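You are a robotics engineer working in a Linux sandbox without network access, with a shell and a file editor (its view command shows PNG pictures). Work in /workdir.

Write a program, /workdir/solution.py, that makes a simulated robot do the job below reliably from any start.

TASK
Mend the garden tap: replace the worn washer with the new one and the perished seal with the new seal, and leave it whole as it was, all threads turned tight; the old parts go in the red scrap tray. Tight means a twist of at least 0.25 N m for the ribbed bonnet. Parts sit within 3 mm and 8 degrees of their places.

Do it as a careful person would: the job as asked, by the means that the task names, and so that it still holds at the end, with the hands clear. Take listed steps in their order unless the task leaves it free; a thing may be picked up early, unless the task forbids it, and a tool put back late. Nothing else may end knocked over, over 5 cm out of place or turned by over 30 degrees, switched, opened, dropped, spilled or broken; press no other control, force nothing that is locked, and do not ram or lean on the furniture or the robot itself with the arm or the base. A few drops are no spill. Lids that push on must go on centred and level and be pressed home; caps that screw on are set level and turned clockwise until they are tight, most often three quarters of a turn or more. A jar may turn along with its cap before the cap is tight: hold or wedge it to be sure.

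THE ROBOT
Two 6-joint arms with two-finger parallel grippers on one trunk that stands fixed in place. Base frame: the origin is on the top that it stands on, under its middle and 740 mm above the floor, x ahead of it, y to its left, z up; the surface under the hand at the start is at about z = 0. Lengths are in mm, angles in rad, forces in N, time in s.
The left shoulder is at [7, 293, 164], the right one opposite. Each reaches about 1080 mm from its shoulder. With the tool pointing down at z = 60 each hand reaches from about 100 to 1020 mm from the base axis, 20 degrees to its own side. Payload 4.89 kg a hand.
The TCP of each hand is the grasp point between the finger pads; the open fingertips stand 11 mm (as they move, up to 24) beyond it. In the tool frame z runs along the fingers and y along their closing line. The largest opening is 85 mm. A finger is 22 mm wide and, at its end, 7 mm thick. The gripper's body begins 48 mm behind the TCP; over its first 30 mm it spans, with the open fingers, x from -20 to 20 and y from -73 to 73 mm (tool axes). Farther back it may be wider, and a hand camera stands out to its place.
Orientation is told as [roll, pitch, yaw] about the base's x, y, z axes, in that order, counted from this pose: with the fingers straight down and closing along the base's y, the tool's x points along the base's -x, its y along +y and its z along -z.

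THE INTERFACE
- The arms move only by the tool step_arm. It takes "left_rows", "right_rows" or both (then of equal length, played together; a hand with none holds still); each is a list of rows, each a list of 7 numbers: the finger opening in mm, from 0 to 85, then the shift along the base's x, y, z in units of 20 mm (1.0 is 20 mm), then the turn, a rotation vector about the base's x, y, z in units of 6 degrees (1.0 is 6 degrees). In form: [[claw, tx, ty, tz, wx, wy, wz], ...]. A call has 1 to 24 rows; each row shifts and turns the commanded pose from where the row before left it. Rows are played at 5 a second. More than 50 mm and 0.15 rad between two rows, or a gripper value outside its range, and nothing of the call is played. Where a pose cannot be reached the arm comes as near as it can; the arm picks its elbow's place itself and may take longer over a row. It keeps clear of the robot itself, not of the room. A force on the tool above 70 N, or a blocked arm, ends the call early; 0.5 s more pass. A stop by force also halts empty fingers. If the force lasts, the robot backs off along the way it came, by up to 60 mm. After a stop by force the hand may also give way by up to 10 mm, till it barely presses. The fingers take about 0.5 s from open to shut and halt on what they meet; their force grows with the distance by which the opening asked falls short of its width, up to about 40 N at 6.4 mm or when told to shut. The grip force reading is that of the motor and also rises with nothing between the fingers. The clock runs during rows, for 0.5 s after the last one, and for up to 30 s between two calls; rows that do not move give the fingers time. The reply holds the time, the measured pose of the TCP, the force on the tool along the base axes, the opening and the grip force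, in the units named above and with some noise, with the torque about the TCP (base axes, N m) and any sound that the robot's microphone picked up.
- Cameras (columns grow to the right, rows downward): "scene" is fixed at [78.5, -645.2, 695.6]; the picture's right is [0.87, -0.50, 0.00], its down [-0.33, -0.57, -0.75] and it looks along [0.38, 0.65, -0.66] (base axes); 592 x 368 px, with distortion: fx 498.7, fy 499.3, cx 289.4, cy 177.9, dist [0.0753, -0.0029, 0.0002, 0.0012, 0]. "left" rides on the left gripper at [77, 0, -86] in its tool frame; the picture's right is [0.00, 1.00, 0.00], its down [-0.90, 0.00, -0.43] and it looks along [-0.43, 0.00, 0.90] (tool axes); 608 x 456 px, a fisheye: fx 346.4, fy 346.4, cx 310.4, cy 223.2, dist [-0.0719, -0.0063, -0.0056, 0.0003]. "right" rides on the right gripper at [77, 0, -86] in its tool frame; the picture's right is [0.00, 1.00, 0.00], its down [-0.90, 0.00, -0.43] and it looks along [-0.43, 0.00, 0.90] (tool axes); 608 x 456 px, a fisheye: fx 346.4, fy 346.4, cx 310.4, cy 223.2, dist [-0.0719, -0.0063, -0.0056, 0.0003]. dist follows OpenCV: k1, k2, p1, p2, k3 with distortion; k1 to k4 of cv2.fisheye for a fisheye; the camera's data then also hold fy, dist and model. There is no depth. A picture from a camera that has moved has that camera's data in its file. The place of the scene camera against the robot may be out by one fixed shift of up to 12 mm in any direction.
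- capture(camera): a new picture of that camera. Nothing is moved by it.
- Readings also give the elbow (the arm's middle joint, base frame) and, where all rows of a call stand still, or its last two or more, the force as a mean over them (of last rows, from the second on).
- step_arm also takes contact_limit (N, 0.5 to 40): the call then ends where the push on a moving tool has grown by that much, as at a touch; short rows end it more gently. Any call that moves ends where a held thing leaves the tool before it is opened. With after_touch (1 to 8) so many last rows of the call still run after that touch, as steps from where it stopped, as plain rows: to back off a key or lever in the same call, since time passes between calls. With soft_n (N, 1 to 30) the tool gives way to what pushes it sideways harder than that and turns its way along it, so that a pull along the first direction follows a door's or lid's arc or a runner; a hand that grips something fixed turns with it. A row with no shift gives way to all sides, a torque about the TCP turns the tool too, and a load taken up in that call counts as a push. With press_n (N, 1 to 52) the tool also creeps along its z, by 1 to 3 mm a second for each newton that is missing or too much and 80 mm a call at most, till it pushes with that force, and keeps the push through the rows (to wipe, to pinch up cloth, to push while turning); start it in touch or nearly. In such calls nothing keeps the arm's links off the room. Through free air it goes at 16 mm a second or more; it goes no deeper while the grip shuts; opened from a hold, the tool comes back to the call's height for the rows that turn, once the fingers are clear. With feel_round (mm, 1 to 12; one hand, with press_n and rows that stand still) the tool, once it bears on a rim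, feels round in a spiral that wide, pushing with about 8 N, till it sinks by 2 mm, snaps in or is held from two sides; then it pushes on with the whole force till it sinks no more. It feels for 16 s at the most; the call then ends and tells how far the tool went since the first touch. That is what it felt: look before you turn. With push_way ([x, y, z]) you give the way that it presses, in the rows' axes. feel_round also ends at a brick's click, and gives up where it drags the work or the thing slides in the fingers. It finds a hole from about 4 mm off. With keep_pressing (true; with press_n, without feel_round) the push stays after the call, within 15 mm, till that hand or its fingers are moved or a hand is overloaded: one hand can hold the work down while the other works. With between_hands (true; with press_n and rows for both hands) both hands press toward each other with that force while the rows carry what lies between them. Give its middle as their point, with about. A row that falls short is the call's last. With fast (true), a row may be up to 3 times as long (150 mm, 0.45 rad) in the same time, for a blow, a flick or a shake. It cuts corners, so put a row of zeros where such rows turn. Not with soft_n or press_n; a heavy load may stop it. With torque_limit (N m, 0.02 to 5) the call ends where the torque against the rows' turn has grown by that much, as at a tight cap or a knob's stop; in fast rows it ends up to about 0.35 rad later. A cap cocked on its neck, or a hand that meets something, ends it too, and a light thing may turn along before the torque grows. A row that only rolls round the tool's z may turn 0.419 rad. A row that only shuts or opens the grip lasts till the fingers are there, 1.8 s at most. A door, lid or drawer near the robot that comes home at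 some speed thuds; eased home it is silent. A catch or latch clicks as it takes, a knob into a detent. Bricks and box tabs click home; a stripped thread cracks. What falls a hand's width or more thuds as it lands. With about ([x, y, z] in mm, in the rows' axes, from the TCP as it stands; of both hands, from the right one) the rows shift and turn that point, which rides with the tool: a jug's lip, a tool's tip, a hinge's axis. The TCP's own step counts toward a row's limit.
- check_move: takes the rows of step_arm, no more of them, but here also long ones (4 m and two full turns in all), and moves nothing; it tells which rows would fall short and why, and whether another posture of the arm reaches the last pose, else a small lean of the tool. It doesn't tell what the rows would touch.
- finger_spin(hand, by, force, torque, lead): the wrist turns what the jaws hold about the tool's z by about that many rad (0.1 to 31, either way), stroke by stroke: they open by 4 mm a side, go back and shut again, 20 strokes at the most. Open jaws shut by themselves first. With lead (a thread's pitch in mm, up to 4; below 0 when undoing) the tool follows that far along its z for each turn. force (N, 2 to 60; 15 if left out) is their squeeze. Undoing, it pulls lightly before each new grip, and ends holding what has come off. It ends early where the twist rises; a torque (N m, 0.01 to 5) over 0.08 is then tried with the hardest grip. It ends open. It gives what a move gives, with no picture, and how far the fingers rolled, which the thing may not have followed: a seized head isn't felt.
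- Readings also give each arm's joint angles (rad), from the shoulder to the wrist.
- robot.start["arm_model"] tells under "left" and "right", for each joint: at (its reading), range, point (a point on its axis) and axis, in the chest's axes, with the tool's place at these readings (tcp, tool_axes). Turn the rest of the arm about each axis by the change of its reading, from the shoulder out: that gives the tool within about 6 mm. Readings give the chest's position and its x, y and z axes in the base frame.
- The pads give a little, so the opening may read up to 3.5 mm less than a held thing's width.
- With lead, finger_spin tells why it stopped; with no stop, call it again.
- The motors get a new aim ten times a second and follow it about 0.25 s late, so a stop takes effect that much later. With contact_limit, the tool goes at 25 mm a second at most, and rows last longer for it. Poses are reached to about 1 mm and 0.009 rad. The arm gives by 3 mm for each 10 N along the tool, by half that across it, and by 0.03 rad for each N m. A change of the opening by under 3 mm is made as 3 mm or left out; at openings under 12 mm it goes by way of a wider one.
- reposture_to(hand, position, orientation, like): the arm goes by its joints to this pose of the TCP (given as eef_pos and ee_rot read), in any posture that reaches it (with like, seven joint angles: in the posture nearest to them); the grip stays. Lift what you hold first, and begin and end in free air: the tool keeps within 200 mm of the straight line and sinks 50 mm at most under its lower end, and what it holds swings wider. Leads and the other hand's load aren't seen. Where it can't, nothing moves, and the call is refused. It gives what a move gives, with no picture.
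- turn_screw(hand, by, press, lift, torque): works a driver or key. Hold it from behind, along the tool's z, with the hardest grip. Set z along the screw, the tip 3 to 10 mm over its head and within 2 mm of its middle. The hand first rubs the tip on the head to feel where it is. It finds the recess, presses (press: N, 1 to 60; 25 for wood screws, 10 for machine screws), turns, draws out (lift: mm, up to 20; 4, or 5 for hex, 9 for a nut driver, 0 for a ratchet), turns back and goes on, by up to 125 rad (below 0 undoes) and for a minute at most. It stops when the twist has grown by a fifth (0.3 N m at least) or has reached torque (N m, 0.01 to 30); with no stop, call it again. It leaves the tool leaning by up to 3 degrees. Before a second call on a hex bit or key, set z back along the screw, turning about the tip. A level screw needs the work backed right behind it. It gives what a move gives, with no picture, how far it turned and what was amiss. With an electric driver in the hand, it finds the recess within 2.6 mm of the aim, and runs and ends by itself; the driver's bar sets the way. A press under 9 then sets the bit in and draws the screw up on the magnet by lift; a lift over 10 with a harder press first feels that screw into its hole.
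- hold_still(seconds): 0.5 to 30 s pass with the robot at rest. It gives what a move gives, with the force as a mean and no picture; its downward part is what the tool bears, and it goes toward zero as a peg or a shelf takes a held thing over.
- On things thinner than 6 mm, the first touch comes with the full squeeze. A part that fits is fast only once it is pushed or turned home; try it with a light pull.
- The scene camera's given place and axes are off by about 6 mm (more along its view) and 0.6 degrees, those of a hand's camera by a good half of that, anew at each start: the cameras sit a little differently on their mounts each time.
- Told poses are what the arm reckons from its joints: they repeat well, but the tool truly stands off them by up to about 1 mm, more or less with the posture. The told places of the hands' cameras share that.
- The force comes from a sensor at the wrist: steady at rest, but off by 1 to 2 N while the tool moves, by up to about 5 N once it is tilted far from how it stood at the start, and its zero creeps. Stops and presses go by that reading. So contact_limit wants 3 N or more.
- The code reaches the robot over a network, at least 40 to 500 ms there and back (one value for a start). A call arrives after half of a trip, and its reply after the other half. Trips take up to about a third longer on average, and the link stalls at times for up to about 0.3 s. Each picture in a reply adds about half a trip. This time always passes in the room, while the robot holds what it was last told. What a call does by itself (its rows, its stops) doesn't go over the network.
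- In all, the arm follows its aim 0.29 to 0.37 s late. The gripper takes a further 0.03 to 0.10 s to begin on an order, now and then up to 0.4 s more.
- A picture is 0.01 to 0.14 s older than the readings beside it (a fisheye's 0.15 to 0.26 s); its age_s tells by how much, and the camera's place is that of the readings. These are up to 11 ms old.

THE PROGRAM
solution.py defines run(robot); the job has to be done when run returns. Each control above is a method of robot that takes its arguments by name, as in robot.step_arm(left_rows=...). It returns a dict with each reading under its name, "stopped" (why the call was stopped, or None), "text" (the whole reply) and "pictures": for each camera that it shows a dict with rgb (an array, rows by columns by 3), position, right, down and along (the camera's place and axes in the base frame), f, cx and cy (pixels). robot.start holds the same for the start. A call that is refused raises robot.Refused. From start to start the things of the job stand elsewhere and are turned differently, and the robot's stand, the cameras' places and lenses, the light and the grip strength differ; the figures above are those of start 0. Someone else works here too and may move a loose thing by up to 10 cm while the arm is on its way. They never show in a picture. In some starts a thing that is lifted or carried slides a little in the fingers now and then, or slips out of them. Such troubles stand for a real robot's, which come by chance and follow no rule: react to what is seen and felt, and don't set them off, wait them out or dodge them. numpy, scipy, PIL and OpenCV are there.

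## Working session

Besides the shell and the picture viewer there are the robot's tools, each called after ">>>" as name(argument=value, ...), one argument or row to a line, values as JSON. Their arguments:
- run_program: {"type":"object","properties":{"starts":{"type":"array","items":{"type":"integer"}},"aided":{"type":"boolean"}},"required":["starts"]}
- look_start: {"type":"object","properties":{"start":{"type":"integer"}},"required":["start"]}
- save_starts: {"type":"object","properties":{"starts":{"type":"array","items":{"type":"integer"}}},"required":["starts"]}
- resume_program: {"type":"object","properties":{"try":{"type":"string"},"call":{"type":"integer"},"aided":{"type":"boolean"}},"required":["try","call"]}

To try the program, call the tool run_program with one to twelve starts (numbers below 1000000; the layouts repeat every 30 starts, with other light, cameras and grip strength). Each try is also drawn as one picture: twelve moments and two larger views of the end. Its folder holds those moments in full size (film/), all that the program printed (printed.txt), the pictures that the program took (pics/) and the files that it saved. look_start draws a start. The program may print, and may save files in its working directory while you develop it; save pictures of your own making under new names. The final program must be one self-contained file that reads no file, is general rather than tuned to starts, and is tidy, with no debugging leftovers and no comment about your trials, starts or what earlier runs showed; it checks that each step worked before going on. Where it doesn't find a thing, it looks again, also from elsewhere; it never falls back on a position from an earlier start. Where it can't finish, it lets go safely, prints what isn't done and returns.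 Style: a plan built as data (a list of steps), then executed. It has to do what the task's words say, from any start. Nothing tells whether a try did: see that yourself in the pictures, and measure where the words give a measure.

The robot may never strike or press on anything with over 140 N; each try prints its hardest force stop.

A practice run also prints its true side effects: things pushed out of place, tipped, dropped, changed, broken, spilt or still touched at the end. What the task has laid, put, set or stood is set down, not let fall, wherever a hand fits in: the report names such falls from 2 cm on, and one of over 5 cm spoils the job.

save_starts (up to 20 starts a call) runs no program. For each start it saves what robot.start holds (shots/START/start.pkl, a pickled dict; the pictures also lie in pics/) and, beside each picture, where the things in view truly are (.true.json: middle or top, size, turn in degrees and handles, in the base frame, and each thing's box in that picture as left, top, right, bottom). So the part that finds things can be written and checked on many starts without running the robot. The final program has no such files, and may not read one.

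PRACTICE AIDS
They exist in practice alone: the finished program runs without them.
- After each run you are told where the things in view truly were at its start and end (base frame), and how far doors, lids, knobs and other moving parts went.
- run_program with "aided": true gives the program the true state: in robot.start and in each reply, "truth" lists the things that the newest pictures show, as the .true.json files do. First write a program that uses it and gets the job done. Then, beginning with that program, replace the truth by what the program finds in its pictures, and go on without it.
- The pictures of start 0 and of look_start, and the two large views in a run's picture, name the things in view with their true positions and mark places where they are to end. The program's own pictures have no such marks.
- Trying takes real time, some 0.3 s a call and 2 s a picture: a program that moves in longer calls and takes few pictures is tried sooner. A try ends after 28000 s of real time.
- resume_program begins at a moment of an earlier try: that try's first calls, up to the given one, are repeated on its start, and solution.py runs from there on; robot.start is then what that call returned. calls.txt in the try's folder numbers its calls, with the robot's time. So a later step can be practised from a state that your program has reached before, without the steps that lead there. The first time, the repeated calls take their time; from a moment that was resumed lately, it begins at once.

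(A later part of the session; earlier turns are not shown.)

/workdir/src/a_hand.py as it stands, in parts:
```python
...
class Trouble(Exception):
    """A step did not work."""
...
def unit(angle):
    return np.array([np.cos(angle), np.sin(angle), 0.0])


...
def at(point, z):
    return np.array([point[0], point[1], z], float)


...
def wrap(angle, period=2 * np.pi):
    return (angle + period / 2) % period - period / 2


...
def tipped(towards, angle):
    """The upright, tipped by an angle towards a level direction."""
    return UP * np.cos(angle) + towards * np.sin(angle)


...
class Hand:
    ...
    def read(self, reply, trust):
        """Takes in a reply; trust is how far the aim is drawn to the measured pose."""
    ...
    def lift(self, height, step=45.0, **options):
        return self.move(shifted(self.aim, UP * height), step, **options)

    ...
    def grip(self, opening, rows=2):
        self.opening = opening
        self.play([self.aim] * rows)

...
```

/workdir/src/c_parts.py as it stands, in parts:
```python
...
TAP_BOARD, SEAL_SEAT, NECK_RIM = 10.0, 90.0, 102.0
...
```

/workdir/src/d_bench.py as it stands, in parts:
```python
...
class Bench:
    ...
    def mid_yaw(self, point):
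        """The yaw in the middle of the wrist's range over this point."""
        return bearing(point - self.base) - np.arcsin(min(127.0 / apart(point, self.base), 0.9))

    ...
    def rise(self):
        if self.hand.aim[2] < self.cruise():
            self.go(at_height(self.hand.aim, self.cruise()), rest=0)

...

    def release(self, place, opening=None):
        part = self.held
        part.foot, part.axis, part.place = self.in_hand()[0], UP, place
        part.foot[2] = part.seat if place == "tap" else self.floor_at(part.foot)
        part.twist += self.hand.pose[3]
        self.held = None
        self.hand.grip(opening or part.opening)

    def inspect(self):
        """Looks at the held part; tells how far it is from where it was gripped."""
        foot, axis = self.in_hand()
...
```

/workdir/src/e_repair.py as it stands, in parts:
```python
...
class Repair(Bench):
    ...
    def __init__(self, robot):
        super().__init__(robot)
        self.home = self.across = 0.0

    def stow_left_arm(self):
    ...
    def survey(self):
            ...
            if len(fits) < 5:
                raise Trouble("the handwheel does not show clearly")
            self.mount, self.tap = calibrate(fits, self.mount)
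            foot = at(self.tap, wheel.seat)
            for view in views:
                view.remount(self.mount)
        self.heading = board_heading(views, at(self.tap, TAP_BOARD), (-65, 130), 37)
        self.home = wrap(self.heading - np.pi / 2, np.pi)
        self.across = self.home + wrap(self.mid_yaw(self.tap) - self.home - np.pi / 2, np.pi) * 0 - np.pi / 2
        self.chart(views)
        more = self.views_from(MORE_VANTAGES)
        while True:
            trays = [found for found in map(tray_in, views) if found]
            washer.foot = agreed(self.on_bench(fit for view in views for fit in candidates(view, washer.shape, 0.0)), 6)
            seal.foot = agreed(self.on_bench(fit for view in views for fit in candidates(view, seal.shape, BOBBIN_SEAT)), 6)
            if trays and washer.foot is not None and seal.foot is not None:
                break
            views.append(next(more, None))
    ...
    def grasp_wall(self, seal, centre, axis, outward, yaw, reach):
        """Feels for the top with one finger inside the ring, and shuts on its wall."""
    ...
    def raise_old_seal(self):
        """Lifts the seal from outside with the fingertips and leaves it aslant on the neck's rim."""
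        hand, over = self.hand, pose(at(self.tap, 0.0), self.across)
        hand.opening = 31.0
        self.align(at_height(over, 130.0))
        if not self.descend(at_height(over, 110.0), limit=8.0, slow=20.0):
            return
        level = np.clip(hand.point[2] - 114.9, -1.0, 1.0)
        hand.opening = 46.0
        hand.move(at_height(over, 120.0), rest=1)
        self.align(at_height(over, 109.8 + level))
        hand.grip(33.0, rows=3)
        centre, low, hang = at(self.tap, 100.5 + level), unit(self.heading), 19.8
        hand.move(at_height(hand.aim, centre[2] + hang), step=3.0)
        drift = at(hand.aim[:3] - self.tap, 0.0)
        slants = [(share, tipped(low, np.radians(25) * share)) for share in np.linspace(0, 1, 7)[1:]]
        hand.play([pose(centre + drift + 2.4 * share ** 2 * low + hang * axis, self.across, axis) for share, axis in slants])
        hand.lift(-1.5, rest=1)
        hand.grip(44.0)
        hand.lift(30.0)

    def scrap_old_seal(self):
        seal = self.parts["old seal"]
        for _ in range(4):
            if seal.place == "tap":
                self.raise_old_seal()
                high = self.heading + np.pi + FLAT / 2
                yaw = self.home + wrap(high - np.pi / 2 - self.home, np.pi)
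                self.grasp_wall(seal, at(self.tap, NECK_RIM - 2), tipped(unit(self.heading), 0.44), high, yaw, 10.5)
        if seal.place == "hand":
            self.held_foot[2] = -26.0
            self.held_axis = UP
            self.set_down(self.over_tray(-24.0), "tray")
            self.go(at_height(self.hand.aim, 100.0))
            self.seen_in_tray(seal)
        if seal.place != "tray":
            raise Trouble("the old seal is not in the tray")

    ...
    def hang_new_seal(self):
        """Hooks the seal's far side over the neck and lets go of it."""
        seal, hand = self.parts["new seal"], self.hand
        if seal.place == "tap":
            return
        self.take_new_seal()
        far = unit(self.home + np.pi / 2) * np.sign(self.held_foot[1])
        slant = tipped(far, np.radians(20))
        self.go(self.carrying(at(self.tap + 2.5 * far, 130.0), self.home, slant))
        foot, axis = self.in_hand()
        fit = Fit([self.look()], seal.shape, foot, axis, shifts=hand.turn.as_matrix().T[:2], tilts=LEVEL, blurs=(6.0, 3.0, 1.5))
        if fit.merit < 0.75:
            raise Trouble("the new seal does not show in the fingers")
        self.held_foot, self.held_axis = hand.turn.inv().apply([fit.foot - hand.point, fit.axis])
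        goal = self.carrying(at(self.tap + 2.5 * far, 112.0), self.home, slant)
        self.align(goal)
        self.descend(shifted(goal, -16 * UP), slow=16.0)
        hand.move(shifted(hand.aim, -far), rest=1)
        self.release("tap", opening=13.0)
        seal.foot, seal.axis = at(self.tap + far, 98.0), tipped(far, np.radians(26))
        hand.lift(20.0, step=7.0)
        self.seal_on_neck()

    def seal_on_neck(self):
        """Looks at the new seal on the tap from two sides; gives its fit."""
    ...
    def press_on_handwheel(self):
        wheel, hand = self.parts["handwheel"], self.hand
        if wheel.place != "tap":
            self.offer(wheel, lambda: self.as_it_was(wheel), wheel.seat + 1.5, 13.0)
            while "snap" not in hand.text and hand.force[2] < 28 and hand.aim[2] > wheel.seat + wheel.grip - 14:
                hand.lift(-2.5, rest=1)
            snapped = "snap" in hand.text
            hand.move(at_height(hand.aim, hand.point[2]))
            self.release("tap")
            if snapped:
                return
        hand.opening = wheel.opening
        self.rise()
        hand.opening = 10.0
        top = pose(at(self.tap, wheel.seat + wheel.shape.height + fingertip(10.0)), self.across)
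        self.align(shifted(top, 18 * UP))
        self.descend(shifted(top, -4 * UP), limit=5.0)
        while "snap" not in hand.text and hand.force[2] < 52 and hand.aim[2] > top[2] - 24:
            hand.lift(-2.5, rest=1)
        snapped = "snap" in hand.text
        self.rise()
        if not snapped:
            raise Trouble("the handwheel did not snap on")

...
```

```bash
cd /workdir; cut -c1-230 runs/044_start30/log.txt | head -150
```

```text
> stow_left_arm [] 
  #1 step2 t1 [381.1, 73.3, 480.1] [-0.002, 0.0, -0.002] F [0.1, 0.4, 0.1] Tz -0.03 w 85.1  
  #2 step7 t3 [500.1, 300.9, 599.0] [-0.003, 0.0, -0.002] F [0.2, 0.3, 0.2] Tz -0.03 w 85.1  
  #3 step10 t6 [529.7, 290.7, 780.2] [-0.007, -1.396, 0.009] F [-2.0, -4.8, -0.3] Tz 0.72 w 85.1  
STATE after stow_left_arm call 3
> survey [] 
  #4 step8 t8 [329.1, -189.7, 329.5] [0.0, 0.0, 0.0] F [-0.5, 0.0, 0.2] Tz 0.0 w 85.1  
  #5 PIC 1 newwash[427,-39,16] newseal[307,-209,21] bonnet[268,-50,110] handwhe[268,-50,152] perseal[268,-50,90] block[307,-209,11]
  #6 step5 t10 [190.0, -170.4, 330.1] [0.0, 0.002, 0.0] F [-0.2, 0.1, 0.1] Tz 0.01 w 85.1  
  #7 PIC 2 newwash[427,-39,16] newseal[307,-209,21] bonnet[268,-50,110] handwhe[268,-50,152] perseal[268,-50,90] block[307,-209,11]
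  #8 step8 t12 [199.6, 130.2, 329.9] [-0.002, 0.002, 0.0] F [-0.1, 0.2, 0.1] Tz 0.01 w 85.1  
  #9 PIC 3 newwash[427,-39,16] newseal[307,-209,21] bonnet[268,-50,110] handwhe[268,-50,152] perseal[268,-50,90] tray[288,200,11]
  #10 step4 t14 [330.3, 110.2, 330.4] [0.0, 0.004, 0.0] F [-0.4, 0.4, -0.2] Tz 0.01 w 85.1  
  #11 PIC 4 newwash[427,-39,16] newseal[307,-209,21] bonnet[268,-50,110] handwhe[268,-50,152] perseal[268,-50,90] tray[288,200,11]
  #12 step5 t16 [265.7, -48.9, 299.9] [0.002, -0.002, 0.0] F [-0.2, 0.7, 0.1] Tz 0.02 w 85.1  
  #13 PIC 5 newwash[427,-39,16] newseal[307,-209,21] bonnet[268,-50,110] handwhe[268,-50,152] block[307,-209,11] tray[288,200,11]
  #14 step4 t18 [266.0, -49.2, 204.8] [0.002, 0.0, 0.0] F [-0.1, 0.2, 0.2] Tz 0.04 w 85.1  
  #15 PIC 6 newwash[427,-39,16] newseal[307,-209,21] bonnet[268,-50,110] handwhe[268,-50,152] perseal[268,-50,90] block[307,-209,11] tray[288,200,11]
  #16 step8 t20 [266.4, -49.2, 205.1] [-0.002, -0.003, -1.574] F [-0.3, -0.2, 0.1] Tz 0.02 w 85.1  
  #17 PIC 7 newwash[427,-39,16] newseal[307,-209,21] bonnet[268,-50,110] handwhe[268,-50,152] perseal[268,-50,90] block[307,-209,11] tray[288,200,11]
  #18 step12 t23 [265.9, -48.7, 205.1] [0.0, -0.002, 1.571] F [-0.2, 0.4, 0.5] Tz 0.01 w 85.1  
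  #19 PIC 8 newwash[427,-39,16] newseal[307,-209,21] bonnet[268,-50,110] handwhe[268,-50,152] perseal[268,-50,90] block[307,-209,11] tray[288,200,11]
  #20 step8 t26 [266.3, -48.7, 204.5] [-0.002, -0.003, 3.142] F [-0.1, 0.1, 0.6] Tz 0.02 w 85.1  
  #21 PIC 9 newwash[427,-39,16] newseal[307,-209,21] bonnet[268,-50,110] handwhe[268,-50,152] perseal[268,-50,90] block[307,-209,11] tray[288,200,11]
  #22 step4 t28 [265.9, -49.1, 300.3] [0.005, 0.002, 3.14] F [-0.5, 0.2, -0.1] Tz 0.0 w 85.1  
  #23 PIC 10 newwash[427,-39,16] newseal[307,-209,21] bonnet[268,-50,110] handwhe[268,-50,152] block[307,-209,11] tray[288,200,11]
SURVEY [-0.57  1.94 -0.23] [ 0.16  0.05 -0.21] [267.31 -49.91   0.  ] 1.5882496193148399 [287.04 198.66   4.  ] [ 305.8  -209.78   21.  ] [426.23 -39.43   0.  ]
STATE after survey call 23
> take_off ['handwheel'] 
> grasp_in_tap ['handwheel', -1.55] 
  #24 step24 t35 [265.6, -49.1, 238.0] [-0.004, 0.003, -0.171] F [0.1, 0.1, 0.5] Tz 0.0 w 60.5  
  #25 step12 t38 [266.7, -49.1, 195.5] [-0.002, -0.003, -1.553] F [-0.2, 0.1, 0.8] Tz 0.01 w 60.5  
  #26 step2 t39 [266.8, -50.2, 195.5] [-0.002, -0.003, -1.553] F [-0.1, 0.1, 0.4] Tz 0.02 w 60.5  
  #27 step2 t40 [267.9, -50.0, 195.3] [-0.002, -0.003, -1.553] F [-0.1, 0.2, 0.4] Tz 0.0 w 60.5  
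  #28 step8 t43 [267.3, -50.0, 163.4] [-0.002, -0.005, -1.553] F [-0.2, 0.1, -0.1] Tz 0.01 w 60.5 {'contact_limit': 5.0} 
> grasp ['handwheel', [267.31, -49.91, 140.5]] 
  #29 step2 t44 [267.2, -50.0, 163.8] [-0.001, 0.002, -1.552] F [-0.3, -0.1, 0.9] Tz 0.0 w 40.7  
< grasp True
> draw_out ['handwheel', 21.0, 3.0] 
  #30 step7 t46 [267.5, -49.9, 184.5] [-0.001, 0.002, -1.552] F [-0.6, 0.3, -0.2] Tz 0.0 w 40.7  ['heard: pop']
> put_aside [] 
> free_spot [] 
< free_spot [168.0, -84.0, 0.0]
> over [[168.0, -84.0, 0.0]] 
> choose  
  #31 check every row is in reach
< choose [168.09, -84.0, 23.3, 0.0, 0.0, 0.0]
  #32 step14 t50 [167.5, -83.5, 202.8] [0.002, 0.009, -0.002] F [0.0, 0.2, -0.1] Tz 0.01 w 40.7  
< over [168.09, -84.0, 23.3, 0.0, 0.0, 0.0]
> inspect [] 
  #33 PIC 11 newwash[427,-39,16] newseal[307,-209,21] spindle[268,-50,125] bonnet[268,-50,110] handwhe[169,-83,191] block[307,-209,11] tray[288,200,11]
< inspect ['View', [[4.09, 0.0, -18.05], [0.6, 0.0, -0.2], 1.0, 1.0]]
> set_down [[168.09, -84.0, 23.3, 0.0, 0.0, 0.0], 'bench'] 
  #34 step4 t51 [168.2, -84.4, 45.7] [0.003, 0.0, -0.002] F [0.2, -0.1, 0.4] Tz 0.02 w 40.7  
  #35 step13 t54 [168.5, -84.0, 23.4] [0.003, 0.0, -0.002] F [-0.1, 0.3, 0.9] Tz 0.02 w 40.7 {'contact_limit': 3.0} ['stopped in row 10 (right hand): the force on the tool changed by as much as was asked; the commanded pose now ']
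> release ['bench'] 
  #36 step2 t55 [168.5, -84.0, 23.3] [0.003, 0.0, -0.002] F [-0.2, 0.1, 0.6] Tz 0.01 w 60.1  
STATE after take_off call 36
> unscrew_bonnet [] 
> stroke [] 
  #37 check every row is in reach
< stroke [-1.89, 3.31]
> grasp_in_tap ['bonnet', -1.89] 
  #38 step20 t60 [267.8, -50.4, 186.7] [0.0, 0.0, -1.887] F [-0.3, 0.4, 0.0] Tz 0.0 w 56.1  
  #39 step2 t61 [267.8, -49.3, 186.7] [0.0, 0.0, -1.895] F [-0.1, -0.1, 0.0] Tz 0.01 w 56.1  
  #40 step2 t62 [266.8, -50.4, 186.5] [0.0, 0.0, -1.895] F [-0.1, -0.1, 0.0] Tz 0.01 w 56.1  
  #41 step16 t66 [267.2, -50.2, 117.6] [0.0, 0.0, -1.895] F [-0.4, 0.4, 0.5] Tz 0.02 w 56.1 {'contact_limit': 5.0} 
> grasp ['bonnet', [267.31, -49.91, 92.4]] 
  #42 step2 t68 [267.3, -50.2, 117.7] [0.0, 0.002, -1.895] F [-0.6, 1.0, 0.4] Tz 0.04 w 38.7  
< grasp True
  #43 step1 t69 [267.3, -50.2, 117.8] [0.0, 0.0, -1.895] F [1.3, 0.6, -0.7] Tz -0.03 w 38.7  
  #44 step16 t73 [267.2, -50.4, 119.5] [0.0, 0.002, -2.974] F [3.7, 1.2, -1.2] Tz -0.03 w 38.7  
  #45 step1 t75 [267.2, -50.4, 119.5] [0.0, 0.002, -2.972] F [-0.3, 0.1, 0.1] Tz 0.01 w 49.9  
  #46 step1 t76 [266.4, -50.6, 118.2] [0.0, 0.002, -2.972] F [-0.4, 0.0, 0.2] Tz 0.0 w 49.9  
  #47 step14 t79 [266.7, -50.6, 118.3] [0.001, 0.0, -1.897] F [-0.1, -0.1, -0.1] Tz 0.01 w 49.9  
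  #48 step1 t81 [267.0, -50.5, 118.7] [0.002, -0.003, -1.897] F [0.5, -2.9, 0.3] Tz 0.01 w 38.7  
  #49 step1 t82 [267.0, -50.5, 118.7] [0.002, -0.003, -1.897] F [2.2, -3.2, -2.0] Tz -0.02 w 38.7  
  #50 step16 t86 [266.8, -50.4, 120.4] [-0.002, -0.002, -2.981] F [-0.4, -0.8, -2.9] Tz -0.01 w 38.7  
  #51 step1 t87 [267.0, -50.4, 121.4] [-0.002, -0.002, -2.981] F [-0.5, 0.0, -0.2] Tz 0.0 w 49.9  
  #52 step1 t88 [267.1, -50.4, 120.3] [-0.002, -0.002, -2.981] F [-0.4, 0.1, 0.0] Tz 0.0 w 49.9  
  #53 step14 t91 [267.1, -50.2, 119.8] [-0.004, 0.0, -1.897] F [-0.3, 0.0, 0.2] Tz 0.0 w 49.9  
  #54 step1 t93 [267.4, -50.2, 120.0] [-0.002, 0.002, -1.897] F [3.4, 0.6, 0.1] Tz 0.02 w 38.7  
  #55 step1 t94 [267.4, -50.2, 120.0] [-0.004, 0.002, -1.897] F [0.8, 0.4, -2.3] Tz 0.0 w 38.7  
  #56 step16 t98 [267.3, -50.3, 121.5] [-0.002, 0.0, -2.974] F [3.2, 0.8, -3.8] Tz -0.03 w 38.7  
  #57 step1 t99 [267.3, -50.3, 121.5] [-0.002, 0.0, -2.972] F [-0.1, 0.2, 0.1] Tz 0.0 w 49.9  
  #58 step1 t100 [266.5, -50.4, 121.5] [-0.002, 0.0, -2.981] F [-0.6, -0.4, -0.1] Tz -0.01 w 49.9  
  #59 step14 t103 [267.1, -50.0, 121.0] [-0.006, -0.002, -1.896] F [0.0, -0.2, -0.1] Tz 0.0 w 49.9  
  #60 step1 t105 [267.4, -50.0, 121.2] [-0.002, 0.0, -1.897] F [3.4, 0.5, 0.1] Tz 0.04 w 38.7  
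  #61 step1 t106 [267.4, -50.0, 121.2] [-0.003, 0.0, -1.897] F [4.9, 1.5, -5.3] Tz 0.04 w 38.7  
  #62 step16 t110 [267.7, -50.2, 123.0] [-0.002, 0.002, -2.974] F [3.2, 0.8, -6.7] Tz -0.03 w 38.7  
  #63 step1 t112 [267.8, -50.2, 123.0] [-0.002, 0.002, -2.973] F [-0.5, -0.2, -0.4] Tz 0.0 w 49.9  
  #64 step1 t112 [266.6, -50.4, 122.7] [-0.002, 0.002, -2.973] F [-0.4, -0.2, 0.1] Tz 0.01 w 49.9  
  #65 step14 t116 [266.5, -50.0, 122.3] [-0.002, -0.002, -1.899] F [0.0, -0.1, 0.0] Tz -0.01 w 49.9  
  #66 step1 t118 [267.1, -50.4, 122.5] [0.0, 0.004, -1.897] F [-0.6, -0.3, 0.1] Tz 0.01 w 38.7  
  #67 step1 t118 [267.1, -50.4, 122.5] [0.0, 0.004, -1.897] F [0.2, 1.1, -6.0] Tz 0.01 w 38.7  
  #68 step16 t122 [266.9, -50.3, 125.4] [-0.005, -0.001, -2.977] F [-0.4, 0.0, -0.8] Tz 0.01 w 38.7  
  #69 step3 t124 [266.7, -50.4, 129.3] [-0.005, -0.001, -2.979] F [-0.4, -0.2, -0.9] Tz 0.0 w 38.7  
> draw_out ['bonnet', 54.32, 10.0] 
  #70 step6 t126 [266.8, -50.2, 184.2] [-0.005, -0.001, -2.979] F [-0.4, -0.2, -1.3] Tz 0.0 w 38.7  
> put_aside [] 
> free_spot [] 
< free_spot [176.0, 4.0, 0.0]
> over [[176.0, 4.0, 0.0]] 
> choose  
  #71 check every row is in reach
< choose [176.27, 3.93, 25.3, -0.26, 0.0, 0.0]
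  #72 step24 t131 [186.1, -1.7, 203.9] [-0.005, 0.0, 0.155] F [0.0, -0.2, -0.2] Tz 0.01 w 38.7  
  #73 step4 t133 [175.8, 4.4, 204.8] [0.0, 0.005, -0.262] F [-0.2, 0.0, -0.8] Tz 0.01 w 38.7  
< over [176.27, 3.93, 25.3, -0.26, 0.0, 0.0]
> inspect [] 
  #74 PIC 12 newwash[427,-39,16] newseal[307,-209,21] spindle[268,-50,125] bonnet[176,5,199] handwhe[169,-84,11] tray[288,200,11] block[307,-209,11]
< inspect ['View', [[12.79, -0.0, -25.02], [0.35, -0.0, -0.06], 1.0, 1.0]]
> set_down [[176.27, 3.93, 25.3, -0.26, 0.0, 0.0], 'bench'] 
  #75 step4 t134 [176.5, 3.2, 47.4] [0.0, 0.005, -0.262] F [-0.2, 0.0, -0.8] Tz 0.02 w 38.7  
  #76 step12 t137 [177.0, 4.5, 24.7] [0.0, 0.005, -0.262] F [-0.2, -0.4, 0.5] Tz 0.03 w 38.7 {'contact_limit': 3.0} ['stopped in row 10 (right hand): the force on the tool changed by as much as was asked; the commanded pose now ']
> release ['bench'] 
  #77 step2 t138 [177.1, 4.5, 24.7] [0.0, 0.005, -0.262] F [-0.2, -0.1, 0.2] Tz 0.02 w 56.1  
STATE after unscrew_bonnet call 77
> take_off ['spindle'] 
> grasp_in_tap ['spindle', -1.55] 
  #78 step16 t142 [266.1, -50.2, 186.8] [0.002, -0.004, -1.552] F [-0.5, 0.0, -0.6] Tz 0.01 w 38.7  
  #79 step2 t143 [267.2, -50.0, 186.3] [0.002, -0.003, -1.55] F [-0.6, -0.2, -0.3] Tz 0.01 w 38.7  
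  #80 step9 t146 [268.0, -49.5, 149.7] [0.002, -0.003, -1.55] F [-0.4, 0.1, -0.3] Tz 0.02 w 38.7 {'contact_limit': 5.0} 
> grasp ['spindle', [267.31, -49.91, 94.5]] 
  #81 step2 t147 [268.1, -49.5, 150.0] [0.002, -0.004, -1.558] F [-0.2, -0.1, -0.6] Tz 0.01 w 38.7  
  #82 step2 t149 [268.1, -49.5, 149.7] [0.002, -0.004, -1.558] F [-0.4, 0.0, -0.6] Tz 0.02 w 38.7  
< grasp False
<! grasp_in_tap Trouble('the spindle could not be gripped')
<! take_off Trouble('the spindle could not be gripped')
> recover [] 
  #83 step2 t150 [267.7, -49.8, 202.7] [0.002, -0.004, -1.558] F [-0.5, 0.0, -1.3] Tz 0.01 w 38.7  
> take_off ['spindle'] 
> grasp_in_tap ['spindle', -1.55] 
  #84 step2 t151 [267.5, -49.6, 186.4] [-0.002, 0.004, -1.55] F [-0.2, 0.2, -0.4] Tz 0.01 w 38.7  
  #85 step9 t153 [267.9, -49.5, 150.2] [0.0, -0.005, -1.551] F [-0.6, 0.3, -0.5] Tz 0.02 w 38.7 {'contact_limit': 5.0} 
> grasp ['spindle', [267.31, -49.91, 94.5]] 
  #86 step2 t154 [267.9, -49.5, 149.8] [0.0, -0.005, -1.551] F [-0.4, 0.3, -0.3] Tz 0.01 w 38.7  
  #87 step2 t155 [267.9, -49.5, 150.6] [0.0, -0.005, -1.551] F [-0.4, 0.2, -0.4] Tz 0.02 w 38.7  
< grasp False
<! grasp_in_tap Trouble('the spindle could not be gripped')
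<! take_off Trouble('the spindle could not be gripped')
> recover [] 
  #88 step2 t156 [267.9, -49.6, 203.0] [0.0, -0.005, -1.551] F [-0.5, 0.0, -0.8] Tz -0.01 w 38.7  
> take_off ['spindle'] 
> grasp_in_tap ['spindle', -1.55] 
  #89 step2 t158 [266.8, -50.1, 186.6] [-0.004, 0.002, -1.56] F [-0.4, 0.2, 0.0] Tz 0.01 w 38.7  
  #90 step2 t159 [267.7, -49.8, 186.3] [-0.003, 0.002, -1.552] F [-0.5, -0.2, -0.2] Tz 0.02 w 38.7  
  #91 step9 t161 [268.1, -49.5, 149.6] [-0.003, 0.002, -1.552] F [0.1, -0.1, -0.5] Tz 0.01 w 38.7 {'contact_limit': 5.0} 
> grasp ['spindle', [267.31, -49.91, 94.5]] 
  #92 step2 t162 [268.0, -49.8, 150.3] [-0.003, 0.002, -1.552] F [-0.1, -0.1, -0.5] Tz 0.01 w 38.7  
```

```bash
cd /workdir; cat mk.sh; cat dev/pm.py; cat dev/vl.py; python dev/pm.py v/a.png 4 0.8 044_start30:11-12 044_start34:11-12 044_start37:11-12 044_start42:11-12; grep -h "< inspect" runs/044_*/log.txt
```

```text
#!/bin/bash
# mk.sh [dev files...]: development build; mk.sh final: the clean program
cd /workdir/src
if [ "$1" = final ]; then cat [a-f]_*.py > ../solution.py; else cat [a-f]_*.py "$@" wrap.py > ../solution.py; fi
python -m py_compile ../solution.py && python -m pyflakes ../solution.py 2>/dev/null | head
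import sys,cv2,pickle,numpy as np
# pm.py out cols scale [x0 y0 x1 y1] dir:ids ...   (pictures turned by 180 degrees)
a=sys.argv[1:]; out,cols,sc=a[0],int(a[1]),float(a[2]); a=a[3:]; box=None
if ':' not in a[0]: box=list(map(int,a[:4])); a=a[4:]
ims=[]
for spec in a:
    d,ids=spec.split(':')
    for i in ids.split(','):
        for k in (range(int(i.split('-')[0]),int(i.split('-')[1])+1) if '-' in i else [int(i)]):
            try: im=pickle.load(open(f'/workdir/runs/{d}/p{k:03d}.pkl','rb'))['pic']['rgb'][::-1,::-1,::-1]
            except FileNotFoundError: continue
            if box: im=im[box[1]:box[3],box[0]:box[2]]
            im=cv2.resize(np.ascontiguousarray(im),None,fx=sc,fy=sc,interpolation=cv2.INTER_CUBIC if sc>1 else cv2.INTER_AREA)
            cv2.putText(im,f'{d.split("start")[-1]}:{k}',(3,14),0,0.5,(0,255,255),1); ims.append(im)
while len(ims)%cols: ims.append(np.zeros_like(ims[0]))
cv2.imwrite(out,np.vstack([np.hstack(ims[i:i+cols]) for i in range(0,len(ims),cols)]))
import sys,glob,pickle,os
for _f in sorted(glob.glob('/workdir/src/[a-c]_*.py')): exec(compile(open(_f).read(),_f,'exec'))
np.set_printoptions(suppress=True,precision=2,linewidth=200)
def load(d,k):
    f=f'/workdir/runs/{d}/p{k:03d}.pkl' if isinstance(k,int) else f'/workdir/runs/{d}/{k}.pkl'
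    r=pickle.load(open(f,'rb')); r['T']={t['name']:t for t in (r['truth'] or [])}; return r
def paint(v,cols=('brass','red','blue','green','dark')):
    C={'brass':(0,200,255),'red':(0,0,255),'blue':(255,0,0),'green':(0,200,0),'dark':(0,0,0)}
    im=np.full(v.rgb.shape,170,np.uint8)
    for c in cols[::-1]: im[v.mask(c)]=C[c]
    return im
def bgr(v): return np.clip(v.rgb[...,::-1]*160,0,255).astype(np.uint8)
def sheet(ims,cols,out='/workdir/v/a.png'):
    H=max(i.shape[0] for i in ims);W=max(i.shape[1] for i in ims)
    ims=[cv2.copyMakeBorder(i,0,H-i.shape[0],0,W-i.shape[1],0) for i in ims]
    while len(ims)%cols: ims.append(np.zeros_like(ims[0]))
    cv2.imwrite(out,np.vstack([np.hstack(ims[i:i+cols]) for i in range(0,len(ims),cols)]))
def around(v,im,p,half=30,sc=3):
    u=v.project(p).round().astype(int); im=cv2.copyMakeBorder(im,half,half,half,half,0)
    u=np.clip(u,0,[607,455]); return cv2.resize(im[u[1]:u[1]+2*half,u[0]:u[0]+2*half][::-1,::-1].copy(),None,fx=sc,fy=sc,interpolation=cv2.INTER_NEAREST)
DS=[os.path.basename(d) for d in sorted(glob.glob('/workdir/runs/04[23]_*'))]
< inspect ['View', [[4.09, 0.0, -18.05], [0.6, 0.0, -0.2], 1.0, 1.0]]
< inspect ['View', [[12.79, -0.0, -25.02], [0.35, -0.0, -0.06], 1.0, 1.0]]
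< inspect ['View', [[10.98, 0.0, -17.28], [0.34, 0.0, -0.06], 1.0, 1.0]]
< inspect ['View', [[14.64, 0.0, -17.72], [0.37, -0.0, -0.07], 1.0, 1.0]]
< inspect ['View', [[7.18, 0.0, -14.61], [0.42, 0.0, -0.09], 1.0, 1.0]]
< inspect ['View', [[22.59, 0.0, -24.71], [-0.11, 0.0, -0.01], 1.0, 1.0]]
< inspect ['View', [[9.33, -0.0, -21.04], [0.53, -0.0, -0.15], 1.0, 1.0]]
< inspect ['View', [[16.72, -0.0, -23.73], [0.16, -0.0, -0.01], 1.0, 1.0]]
```

View /workdir/v/a.png

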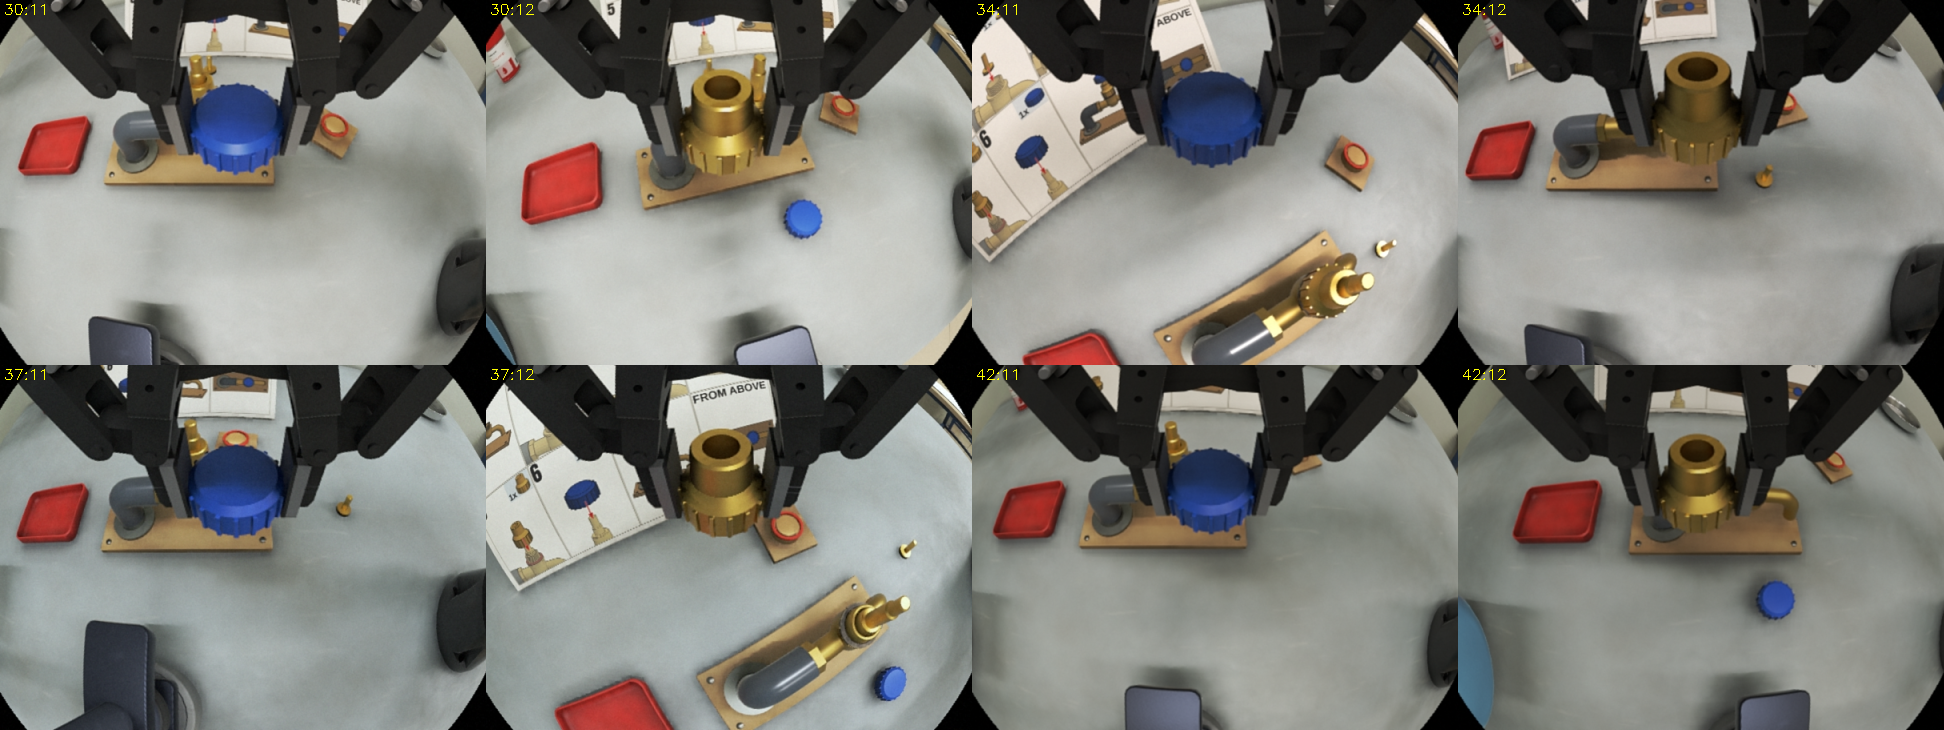

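```bash
cd /workdir; python - <<'E'
import re
p='src/d_bench.py'; s=open(p).read()
s=s.replace('''    def release(self, place, opening=None):
        part = self.held
''','''    def release(self, place, opening=None):
        """Lets go of the held part and lifts the fingers clear of it."""
        part = self.held
''')
s=s.replace('''        self.hand.grip(opening or part.opening)

''','''        self.hand.grip(opening or part.opening)
        self.hand.lift(max(part.foot[2] + part.shape.height + 32 - self.hand.aim[2], 20.0), step=10.0)

''')
open(p,'w').write(s)
p='src/e_repair.py'; s=open(p).read()
s=s.replace('''        self.across = self.home + wrap(self.mid_yaw(self.tap) - self.home - np.pi / 2, np.pi) * 0 - np.pi / 2
''','''        self.across = self.home - np.pi / 2
''')
s=s.replace('''        hand.lift(20.0, step=7.0)
        self.seal_on_neck()''','''        self.seal_on_neck()''')
s=s.replace('''        hand.grip(44.0)
        seal.foot, seal.axis = at(self.bobbin - 3''','''        hand.grip(44.0)
        hand.lift(45.0, step=15.0)
        seal.foot, seal.axis = at(self.bobbin - 3''')
s=s.replace('''            hand.grip(44.0)
        raise Trouble("the new seal does not lie''','''            hand.grip(44.0)
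            hand.lift(40.0, step=15.0)
        raise Trouble("the new seal does not lie''')
s=s.replace('''        hand.opening = wheel.opening
        self.rise()
        hand.opening = 10.0''','''        hand.opening = 10.0''')
s=s.replace('''        self.home = self.across = 0.0
''','''        self.home = self.across = self.flats = self.high = self.wall_yaw = 0.0
''')
s=s.replace('''                self.grasp_wall(seal, at(self.tap, NECK_RIM - 2), tipped(unit(self.heading), 0.44), high, yaw, 10.5)
''','''                self.grasp_wall(seal, at(self.tap, NECK_RIM - 2), tipped(unit(self.heading), 0.44), high, yaw, 10.5)
                self.rise()
''')
open(p,'w').write(s)
E
./mk.sh; grep -n "def release" -A10 src/d_bench.py
```

```text
231:    def release(self, place, opening=None):
232-        """Lets go of the held part and lifts the fingers clear of it."""
233-        part = self.held
234-        part.foot, part.axis, part.place = self.in_hand()[0], UP, place
235-        part.foot[2] = part.seat if place == "tap" else self.floor_at(part.foot)
236-        part.twist += self.hand.pose[3]
237-        self.held = None
238-        self.hand.grip(opening or part.opening)
239-        self.hand.lift(max(part.foot[2] + part.shape.height + 32 - self.hand.aim[2], 20.0), step=10.0)
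240-
241-    def inspect(self):
```

>>> run_program(
  starts=[30,34,37,42],
  aided=true,
)

```text
start 30: the program ran to its end; ended at 306 s after 248 calls; force stops 0; side effects: none; picture: runs/045_start30/film.png
truly, at the start (base frame, mm): new washer middle [427.0, -39.0, 16.0], turned 81.0 degrees; new seal middle [307.0, -209.0, 21.0], turned -127.0 degrees; brass spindle middle [268.0, -50.0, 125.0], turned -90.0 degrees; ribbed bonnet middle [268.0, -50.0, 110.0], turned -90.0 degrees; blue handwheel middle [268.0, -50.0, 152.0], turned -90.0 degrees; perished seal middle [268.0, -50.0, 90.0], turned -90.0 degrees; tap scrap top [288.0, 200.0, 4.0], turned -90.0 degrees; garden tap leaflet middle [560.0, -97.0, 133.0], turned -92.0 degrees; red scrap tray middle [288.0, 200.0, 11.0], turned -90.0 degrees
truly, at the end (base frame, mm): new washer middle [427.0, -39.0, 16.0], turned 81.0 degrees; new seal middle [303.0, -207.0, 22.0], turned -126.0 degrees; brass spindle middle [178.0, 4.0, 30.0], turned -1.0 degrees; ribbed bonnet middle [362.0, -99.0, 19.0], turned 156.0 degrees; blue handwheel middle [169.0, -83.0, 11.0], turned -1.0 degrees; worn washer middle [308.0, -209.0, 38.0], turned -1.0 degrees; perished seal middle [268.0, -50.0, 90.0], turned -90.0 degrees; tap scrap top [288.0, 200.0, 4.0], turned -90.0 degrees; single bobbin block middle [307.0, -209.0, 11.0], turned -127.0 degrees; garden tap leaflet middle [560.0, -97.0, 133.0], turned -92.0 degrees; red scrap tray middle [288.0, 200.0, 11.0], turned -90.0 degrees
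put the worn washer in the scrap tray: the worn washer could not be picked up
put the worn washer in the scrap tray: the worn washer could not be picked up
put the worn washer in the scrap tray: the worn washer could not be picked up
Not done: put the worn washer in the scrap tray; put the perished seal in the scrap tray; hang the new seal on the neck; put in the new washer; lay the new seal on its seat; put the spindle back; screw the bonnet on tight; press the handwheel on; take the hand clear

start 34: the program ran to its end; ended at 295 s after 152 calls; force stops 0; side effects: none; picture: runs/045_start34/film.png
truly, at the start (base frame, mm): new washer middle [242.0, -179.0, 16.0], turned -129.0 degrees; new seal middle [355.0, -220.0, 21.0], turned -68.0 degrees; brass spindle middle [268.0, -50.0, 125.0], turned -90.0 degrees; ribbed bonnet middle [268.0, -50.0, 110.0], turned -90.0 degrees; blue handwheel middle [268.0, -50.0, 152.0], turned -90.0 degrees; perished seal middle [268.0, -50.0, 90.0], turned -90.0 degrees; tap scrap top [288.0, 200.0, 4.0], turned -90.0 degrees; garden tap leaflet middle [596.0, 81.0, 133.0], turned -82.0 degrees; steel parts dish middle [648.0, -570.0, 21.0], turned -90.0 degrees
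truly, at the end (base frame, mm): new washer middle [242.0, -179.0, 16.0], turned -129.0 degrees; new seal middle [359.0, -223.0, 22.0], turned -68.0 degrees; brass spindle middle [360.0, -104.0, 30.0], turned 1.0 degrees; ribbed bonnet middle [168.0, -80.0, 19.0], turned 130.0 degrees; blue handwheel middle [368.0, -15.0, 11.0], turned -30.0 degrees; worn washer middle [289.0, 229.0, 20.0], turned -60.0 degrees; perished seal middle [268.0, -51.0, 90.0], turned -95.0 degrees; tap scrap top [288.0, 200.0, 4.0], turned -90.0 degrees; single bobbin block middle [355.0, -220.0, 11.0], turned -68.0 degrees; red scrap tray middle [288.0, 200.0, 11.0], turned -90.0 degrees; garden tap leaflet middle [596.0, 81.0, 133.0], turned -82.0 degrees
put the perished seal in the scrap tray: the old seal slipped out of the fingers
put the perished seal in the scrap tray: the old seal is not in the tray
put the perished seal in the scrap tray: the old seal is not in the tray
Not done: put the perished seal in the scrap tray; hang the new seal on the neck; put in the new washer; lay the new seal on its seat; put the spindle back; screw the bonnet on tight; press the handwheel on; take the hand clear

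start 37: the program ran to its end; ended at 597 s after 286 calls; force stops 0; side effects: none; picture: runs/045_start37/film.png
truly, at the start (base frame, mm): new washer middle [237.0, -224.0, 16.0], turned 35.0 degrees; new seal middle [349.0, -83.0, 21.0], turned -97.0 degrees; brass spindle middle [218.0, -50.0, 125.0], turned -90.0 degrees; ribbed bonnet middle [218.0, -50.0, 110.0], turned -90.0 degrees; blue handwheel middle [218.0, -50.0, 152.0], turned -90.0 degrees; perished seal middle [218.0, -50.0, 90.0], turned -90.0 degrees; tap scrap top [238.0, 200.0, 4.0], turned -90.0 degrees; garden tap leaflet middle [534.0, 54.0, 133.0], turned -95.0 degrees; lid middle [628.0, 430.0, 153.0], turned -90.0 degrees; steel parts dish middle [598.0, -570.0, 21.0], turned -90.0 degrees
truly, at the end (base frame, mm): new washer middle [218.0, -50.0, 104.0], turned 123.0 degrees; new seal middle [218.0, -49.0, 90.0], turned -54.0 degrees; brass spindle middle [218.0, -50.0, 125.0], turned -91.0 degrees; ribbed bonnet middle [218.0, -50.0, 110.0], turned -66.0 degrees; blue handwheel middle [218.0, -50.0, 152.0], turned -90.0 degrees; worn washer middle [238.0, 230.0, 20.0], turned -60.0 degrees; perished seal middle [240.0, 178.0, 6.0], turned 55.0 degrees; tap scrap top [238.0, 200.0, 4.0], turned -90.0 degrees; single bobbin block middle [348.0, -85.0, 11.0], turned -97.0 degrees; red scrap tray middle [238.0, 200.0, 11.0], turned -90.0 degrees; garden tap leaflet middle [534.0, 54.0, 133.0], turned -95.0 degrees
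The tap is mended.

start 42: the program ran to its end; ended at 516 s after 294 calls; force stops 0; side effects: none; picture: runs/045_start42/film.png
truly, at the start (base frame, mm): new washer middle [359.0, -17.0, 16.0], turned -109.0 degrees; new seal middle [387.0, -167.0, 21.0], turned -63.0 degrees; brass spindle middle [268.0, 0.0, 125.0], turned -90.0 degrees; ribbed bonnet middle [268.0, 0.0, 110.0], turned -90.0 degrees; blue handwheel middle [268.0, 0.0, 152.0], turned -90.0 degrees; perished seal middle [268.0, 0.0, 90.0], turned -90.0 degrees; tap scrap top [288.0, 250.0, 4.0], turned -90.0 degrees; lid middle [678.0, 480.0, 153.0], turned -90.0 degrees; penetrating oil can middle [678.0, 480.0, 81.0], turned -90.0 degrees; single bobbin block middle [387.0, -167.0, 11.0], turned -63.0 degrees; garden tap leaflet middle [598.0, 31.0, 133.0], turned -94.0 degrees
truly, at the end (base frame, mm): new washer middle [268.0, 1.0, 104.0], turned -27.0 degrees; new seal middle [268.0, 0.0, 90.0], turned 16.0 degrees; brass spindle middle [268.0, 1.0, 125.0], turned -83.0 degrees; ribbed bonnet middle [268.0, 0.0, 110.0], turned -48.0 degrees; blue handwheel middle [268.0, 1.0, 152.0], turned -90.0 degrees; worn washer middle [283.0, 287.0, 20.0], turned -60.0 degrees; perished seal middle [291.0, 231.0, 6.0], turned 53.0 degrees; tap scrap top [288.0, 250.0, 4.0], turned -90.0 degrees; single bobbin block middle [387.0, -168.0, 11.0], turned -63.0 degrees; red scrap tray middle [288.0, 250.0, 11.0], turned -90.0 degrees; garden tap leaflet middle [598.0, 31.0, 133.0], turned -94.0 degrees
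The tap is mended.
```

```bash
cd /workdir; cat > dev/lg.sh <<'E'
#!/bin/bash
# lg.sh run from-pattern lines : compact log
awk -v p="$2" -v n="$3" 'f==0 && $0~p {f=1} f==1 && n-->0' /workdir/runs/$1/log.txt | grep -v -e "check every row is in reach" -e "^> choose" -e "^> inspect" -e "^> free_spot" -e "^< over " | sed -e "s/stopped in row \([0-9]*\) (right hand): the force on the tool changed by as much as was asked; the commanded pose now /TOUCH \1/" -e "s/'contact_limit'/cl/" -e 's/, /,/g' -e 's/\[0\.0[0-9]*,-\?0\.0[0-9]*,/[~,/; s/\[-0\.0[0-9]*,-\?0\.0[0-9]*,/[~,/' | cut -c1-${4:-200}
E
chmod +x dev/lg.sh; dev/lg.sh 045_start30 "^> raise_new_seal" 110
```

```text
> raise_new_seal [] 
> take_worn_washer [] 
> grasp_in_tap ['worn washer',-1.55] 
  #92 step16 t166 [266.5,-49.6,153.1] [~,-1.555] F [-0.5,0.0,0.7] Tz 0.0 w 23.5  
  #93 step2 t167 [267.5,-49.3,153.2] [~,-1.555] F [-0.1,0.0,0.5] Tz 0.0 w 23.5  
  #94 step2 t168 [267.7,-50.4,153.1] [~,-1.555] F [0.0,0.1,0.4] Tz 0.02 w 23.5  
  #95 step6 t170 [267.7,-50.3,133.0] [~,-1.555] F [-0.4,-0.2,0.2] Tz 0.02 w 23.5 {cl: 5.0} 
> grasp ['worn washer',[267.35,-49.9,88.0]] 
  #96 step2 t171 [267.6,-50.4,133.0] [~,-1.555] F [-0.3,-0.3,0.5] Tz 0.0 w 7.7  
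< grasp True
> draw_out ['worn washer',21.0,7.0] 
  #97 step3 t172 [267.4,-50.8,154.1] [~,-1.555] F [-0.6,-0.1,-0.3] Tz -0.01 w 7.7  
> find_bobbin [] 
< choose [306.1,-209.71,140.0,0.0,0.0,0.0]
  #99 step14 t176 [305.5,-210.4,178.6] [~,0.002] F [-0.3,0.4,0.0] Tz 0.02 w 7.7  
  #100 PIC 14 newwash[427,-39,16] newseal[307,-209,21] spindle[178,4,30] bonnet[362,-99,19] handwhe[169,-83,11] worwash[306,-211,150]/1 perseal[268,-50,90] block[307,-209,11] tray[288,200,11]
< find_bobbin [('FIT',[306.6,-208.78,21.0],[-0.16,-0.0,0.99],9.02,1.0,1.0,1.0),-2.22]
> over [[306.6,-208.78,22.0]] 
< choose [307.1,-208.78,67.0,0.0,0.0,0.0]
  #102 step2 t178 [307.1,-209.1,178.5] [~,0.002] F [-0.4,0.1,-0.1] Tz 0.01 w 7.7  
> set_down [[307.1,-208.78,67.0,0.0,0.0,0.0],'bench'] 
  #103 step2 t179 [306.9,-209.0,88.9] [~,0.002] F [-0.6,0.1,0.0] Tz 0.01 w 7.7  
  #104 step13 t181 [307.2,-209.2,66.5] [~,0.002] F [-0.1,0.2,0.5] Tz 0.01 w 7.7 {cl: 3.0} ['TOUCH 11']
> release ['bench'] 
  #105 step2 t183 [307.1,-209.2,66.4] [~,0.002] F [-0.4,0.2,0.2] Tz 0.01 w 23.5  
  #106 step3 t184 [306.8,-209.1,86.8] [~,0.002] F [-0.2,0.1,-0.2] Tz 0.0 w 23.5  
< choose [306.6,-208.78,38.0,-0.12,0.0,0.0]
< choose [316.8,-212.9,46.0,1.19,0.0,0.0]
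  #109 step2 t185 [306.6,-208.4,83.0] [~,-0.124] F [-0.3,-0.2,0.3] Tz 0.01 w 45.5  
  #110 step11 t188 [306.6,-208.3,37.3] [~,-0.124] F [-0.7,0.0,0.4] Tz 0.02 w 45.5 {cl: 4.0} 
  #111 step3 t190 [306.6,-208.3,37.3] [~,-0.124] F [-0.6,0.2,0.2] Tz 0.01 w 36.3  
  #112 step3 t191 [306.3,-208.2,42.0] [~,-0.124] F [-0.3,0.2,0.0] Tz 0.01 w 36.3  
  #113 step4 t192 [302.8,-206.7,42.3] [~,-0.124] F [-0.1,0.1,0.0] Tz 0.01 w 36.3  
  #114 step2 t194 [302.8,-206.7,42.3] [~,-0.124] F [-0.1,0.1,-0.2] Tz 0.01 w 44.0  
  #115 step3 t195 [302.5,-207.0,87.1] [~,-0.124] F [-0.3,0.1,0.0] Tz 0.0 w 44.0  
STATE after raise_new_seal call 115
> scrap_worn_washer [] 
> take_worn_washer [] 
> fetch ['worn washer'] 
< choose [306.87,-209.2,66.5,0.0,0.0,0.0]
  #117 step2 t196 [307.1,-208.9,126.2] [~,-0.003] F [-0.3,0.4,-0.1] Tz 0.0 w 24.0  
  #118 PIC 15 newwash[427,-39,16] newseal[303,-207,22]/9 spindle[178,4,30] bonnet[362,-99,19] handwhe[169,-83,11] worwash[308,-209,38] perseal[268,-50,90] block[307,-209,11] tray[288,200,11]
> sight ['View','worn washer'] 
< sight False
   at [ 306.87 -209.2    22.  ]
> search ['worn washer'] 
  #119 step6 t198 [306.7,-208.8,330.0] [~,-0.003] F [-0.3,0.0,-0.4] Tz -0.01 w 85.1  
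  #120 PIC 16 newwash[427,-39,16] newseal[303,-207,22]/9 spindle[178,4,30] bonnet[362,-99,19] handwhe[169,-83,11] worwash[308,-209,38] perseal[268,-50,90] block[307,-209,11]
> sight ['View','worn washer'] 
< sight False
   at [ 306.87 -209.2    22.  ]
  #121 step2 t200 [330.1,-189.6,330.5] [~,0.006] F [-0.5,-0.3,-0.1] Tz 0.0 w 85.1  
  #122 PIC 17 newwash[427,-39,16] newseal[303,-207,22]/9 spindle[178,4,30] bonnet[362,-99,19] handwhe[169,-83,11] worwash[308,-209,38] perseal[268,-50,90] block[307,-209,11]
> sight ['View','worn washer'] 
< sight False
   at [ 306.87 -209.2    22.  ]
  #123 step5 t201 [190.0,-170.4,329.6] [~,-0.005] F [-0.4,0.2,0.0] Tz 0.0 w 85.1  
  #124 PIC 18 newwash[427,-39,16] newseal[303,-207,22]/9 spindle[178,4,30] bonnet[362,-99,19] handwhe[169,-83,11] worwash[308,-209,38] perseal[268,-50,90] block[307,-209,11]
> sight ['View','worn washer'] 
< sight True
   at [ 316.09 -211.43   22.  ]
< choose [316.09,-211.43,66.5,0.0,0.0,0.0]
  #126 step7 t204 [316.1,-211.1,126.4] [~,0.005] F [-0.6,-0.1,0.1] Tz 0.01 w 23.5  
  #127 PIC 19 newwash[427,-39,16] newseal[303,-207,22]/9 spindle[178,4,30] bonnet[362,-99,19] handwhe[169,-83,11] worwash[308,-209,38] perseal[268,-50,90] block[307,-209,11] tray[288,200,11]
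> sight ['View','worn washer'] 
< sight False
   at [ 316.09 -211.43   22.  ]
> search ['worn washer'] 
  #128 step6 t206 [316.0,-211.0,329.8] [~,-0.004] F [-0.3,0.3,-0.5] Tz 0.0 w 85.1  
  #129 PIC 20 newwash[427,-39,16] newseal[303,-207,22]/9 spindle[178,4,30] bonnet[362,-99,19] handwhe[169,-83,11] worwash[308,-209,38] perseal[268,-50,90] block[307,-209,11]
> sight ['View','worn washer'] 
< sight False
   at [ 316.09 -211.43   22.  ]
  #130 step2 t207 [329.8,-190.3,329.9] [~,0.005] F [-0.4,0.0,0.2] Tz 0.01 w 85.1  
  #131 PIC 21 newwash[427,-39,16] newseal[303,-207,22]/9 spindle[178,4,30] bonnet[362,-99,19] handwhe[169,-83,11] worwash[308,-209,38] perseal[268,-50,90] block[307,-209,11]
> sight ['View','worn washer'] 
< sight False
   at [ 316.09 -211.43   22.  ]
  #132 step5 t209 [189.7,-169.5,330.1] [~,-0.003] F [-0.4,0.0,0.0] Tz 0.0 w 85.1  
  #133 PIC 22 newwash[427,-39,16] newseal[303,-207,22]/9 spindle[178,4,30] bonnet[362,-99,19] handwhe[169,-83,11] worwash[308,-209,38] perseal[268,-50,90] block[307,-209,11]
> sight ['View','worn washer'] 
< sight True
   at [ 316.31 -211.72   22.  ]
< choose [316.31,-211.72,66.5,0.0,0.0,0.0]
  #135 step7 t211 [316.8,-211.7,127.4] [~,-0.003] F [-0.3,0.1,-0.1] Tz 0.02 w 24.4  
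  #136 PIC 23 newwash[427,-39,16] newseal[303,-207,22]/9 spindle[178,4,30] bonnet[362,-99,19] handwhe[169,-83,11] worwash[308,-209,38] perseal[268,-50,90] block[307,-209,11] tray[288,200,11]
> sight ['View','worn washer'] 
< sight False
   at [ 316.31 -211.72   22.  ]
> search ['worn washer'] 
  #137 step6 t214 [316.8,-211.8,330.1] [~,0.004] F [~,0.0] Tz -0.02 w 85.1  
  #138 PIC 24 newwash[427,-39,16] newseal[303,-207,22]/9 spindle[178,4,30] bonnet[362,-99,19] handwhe[169,-83,11] worwash[308,-209,38] perseal[268,-50,90] block[307,-209,11]
> sight ['View','worn washer'] 
< sight False
   at [ 316.31 -211.72   22.  ]
```

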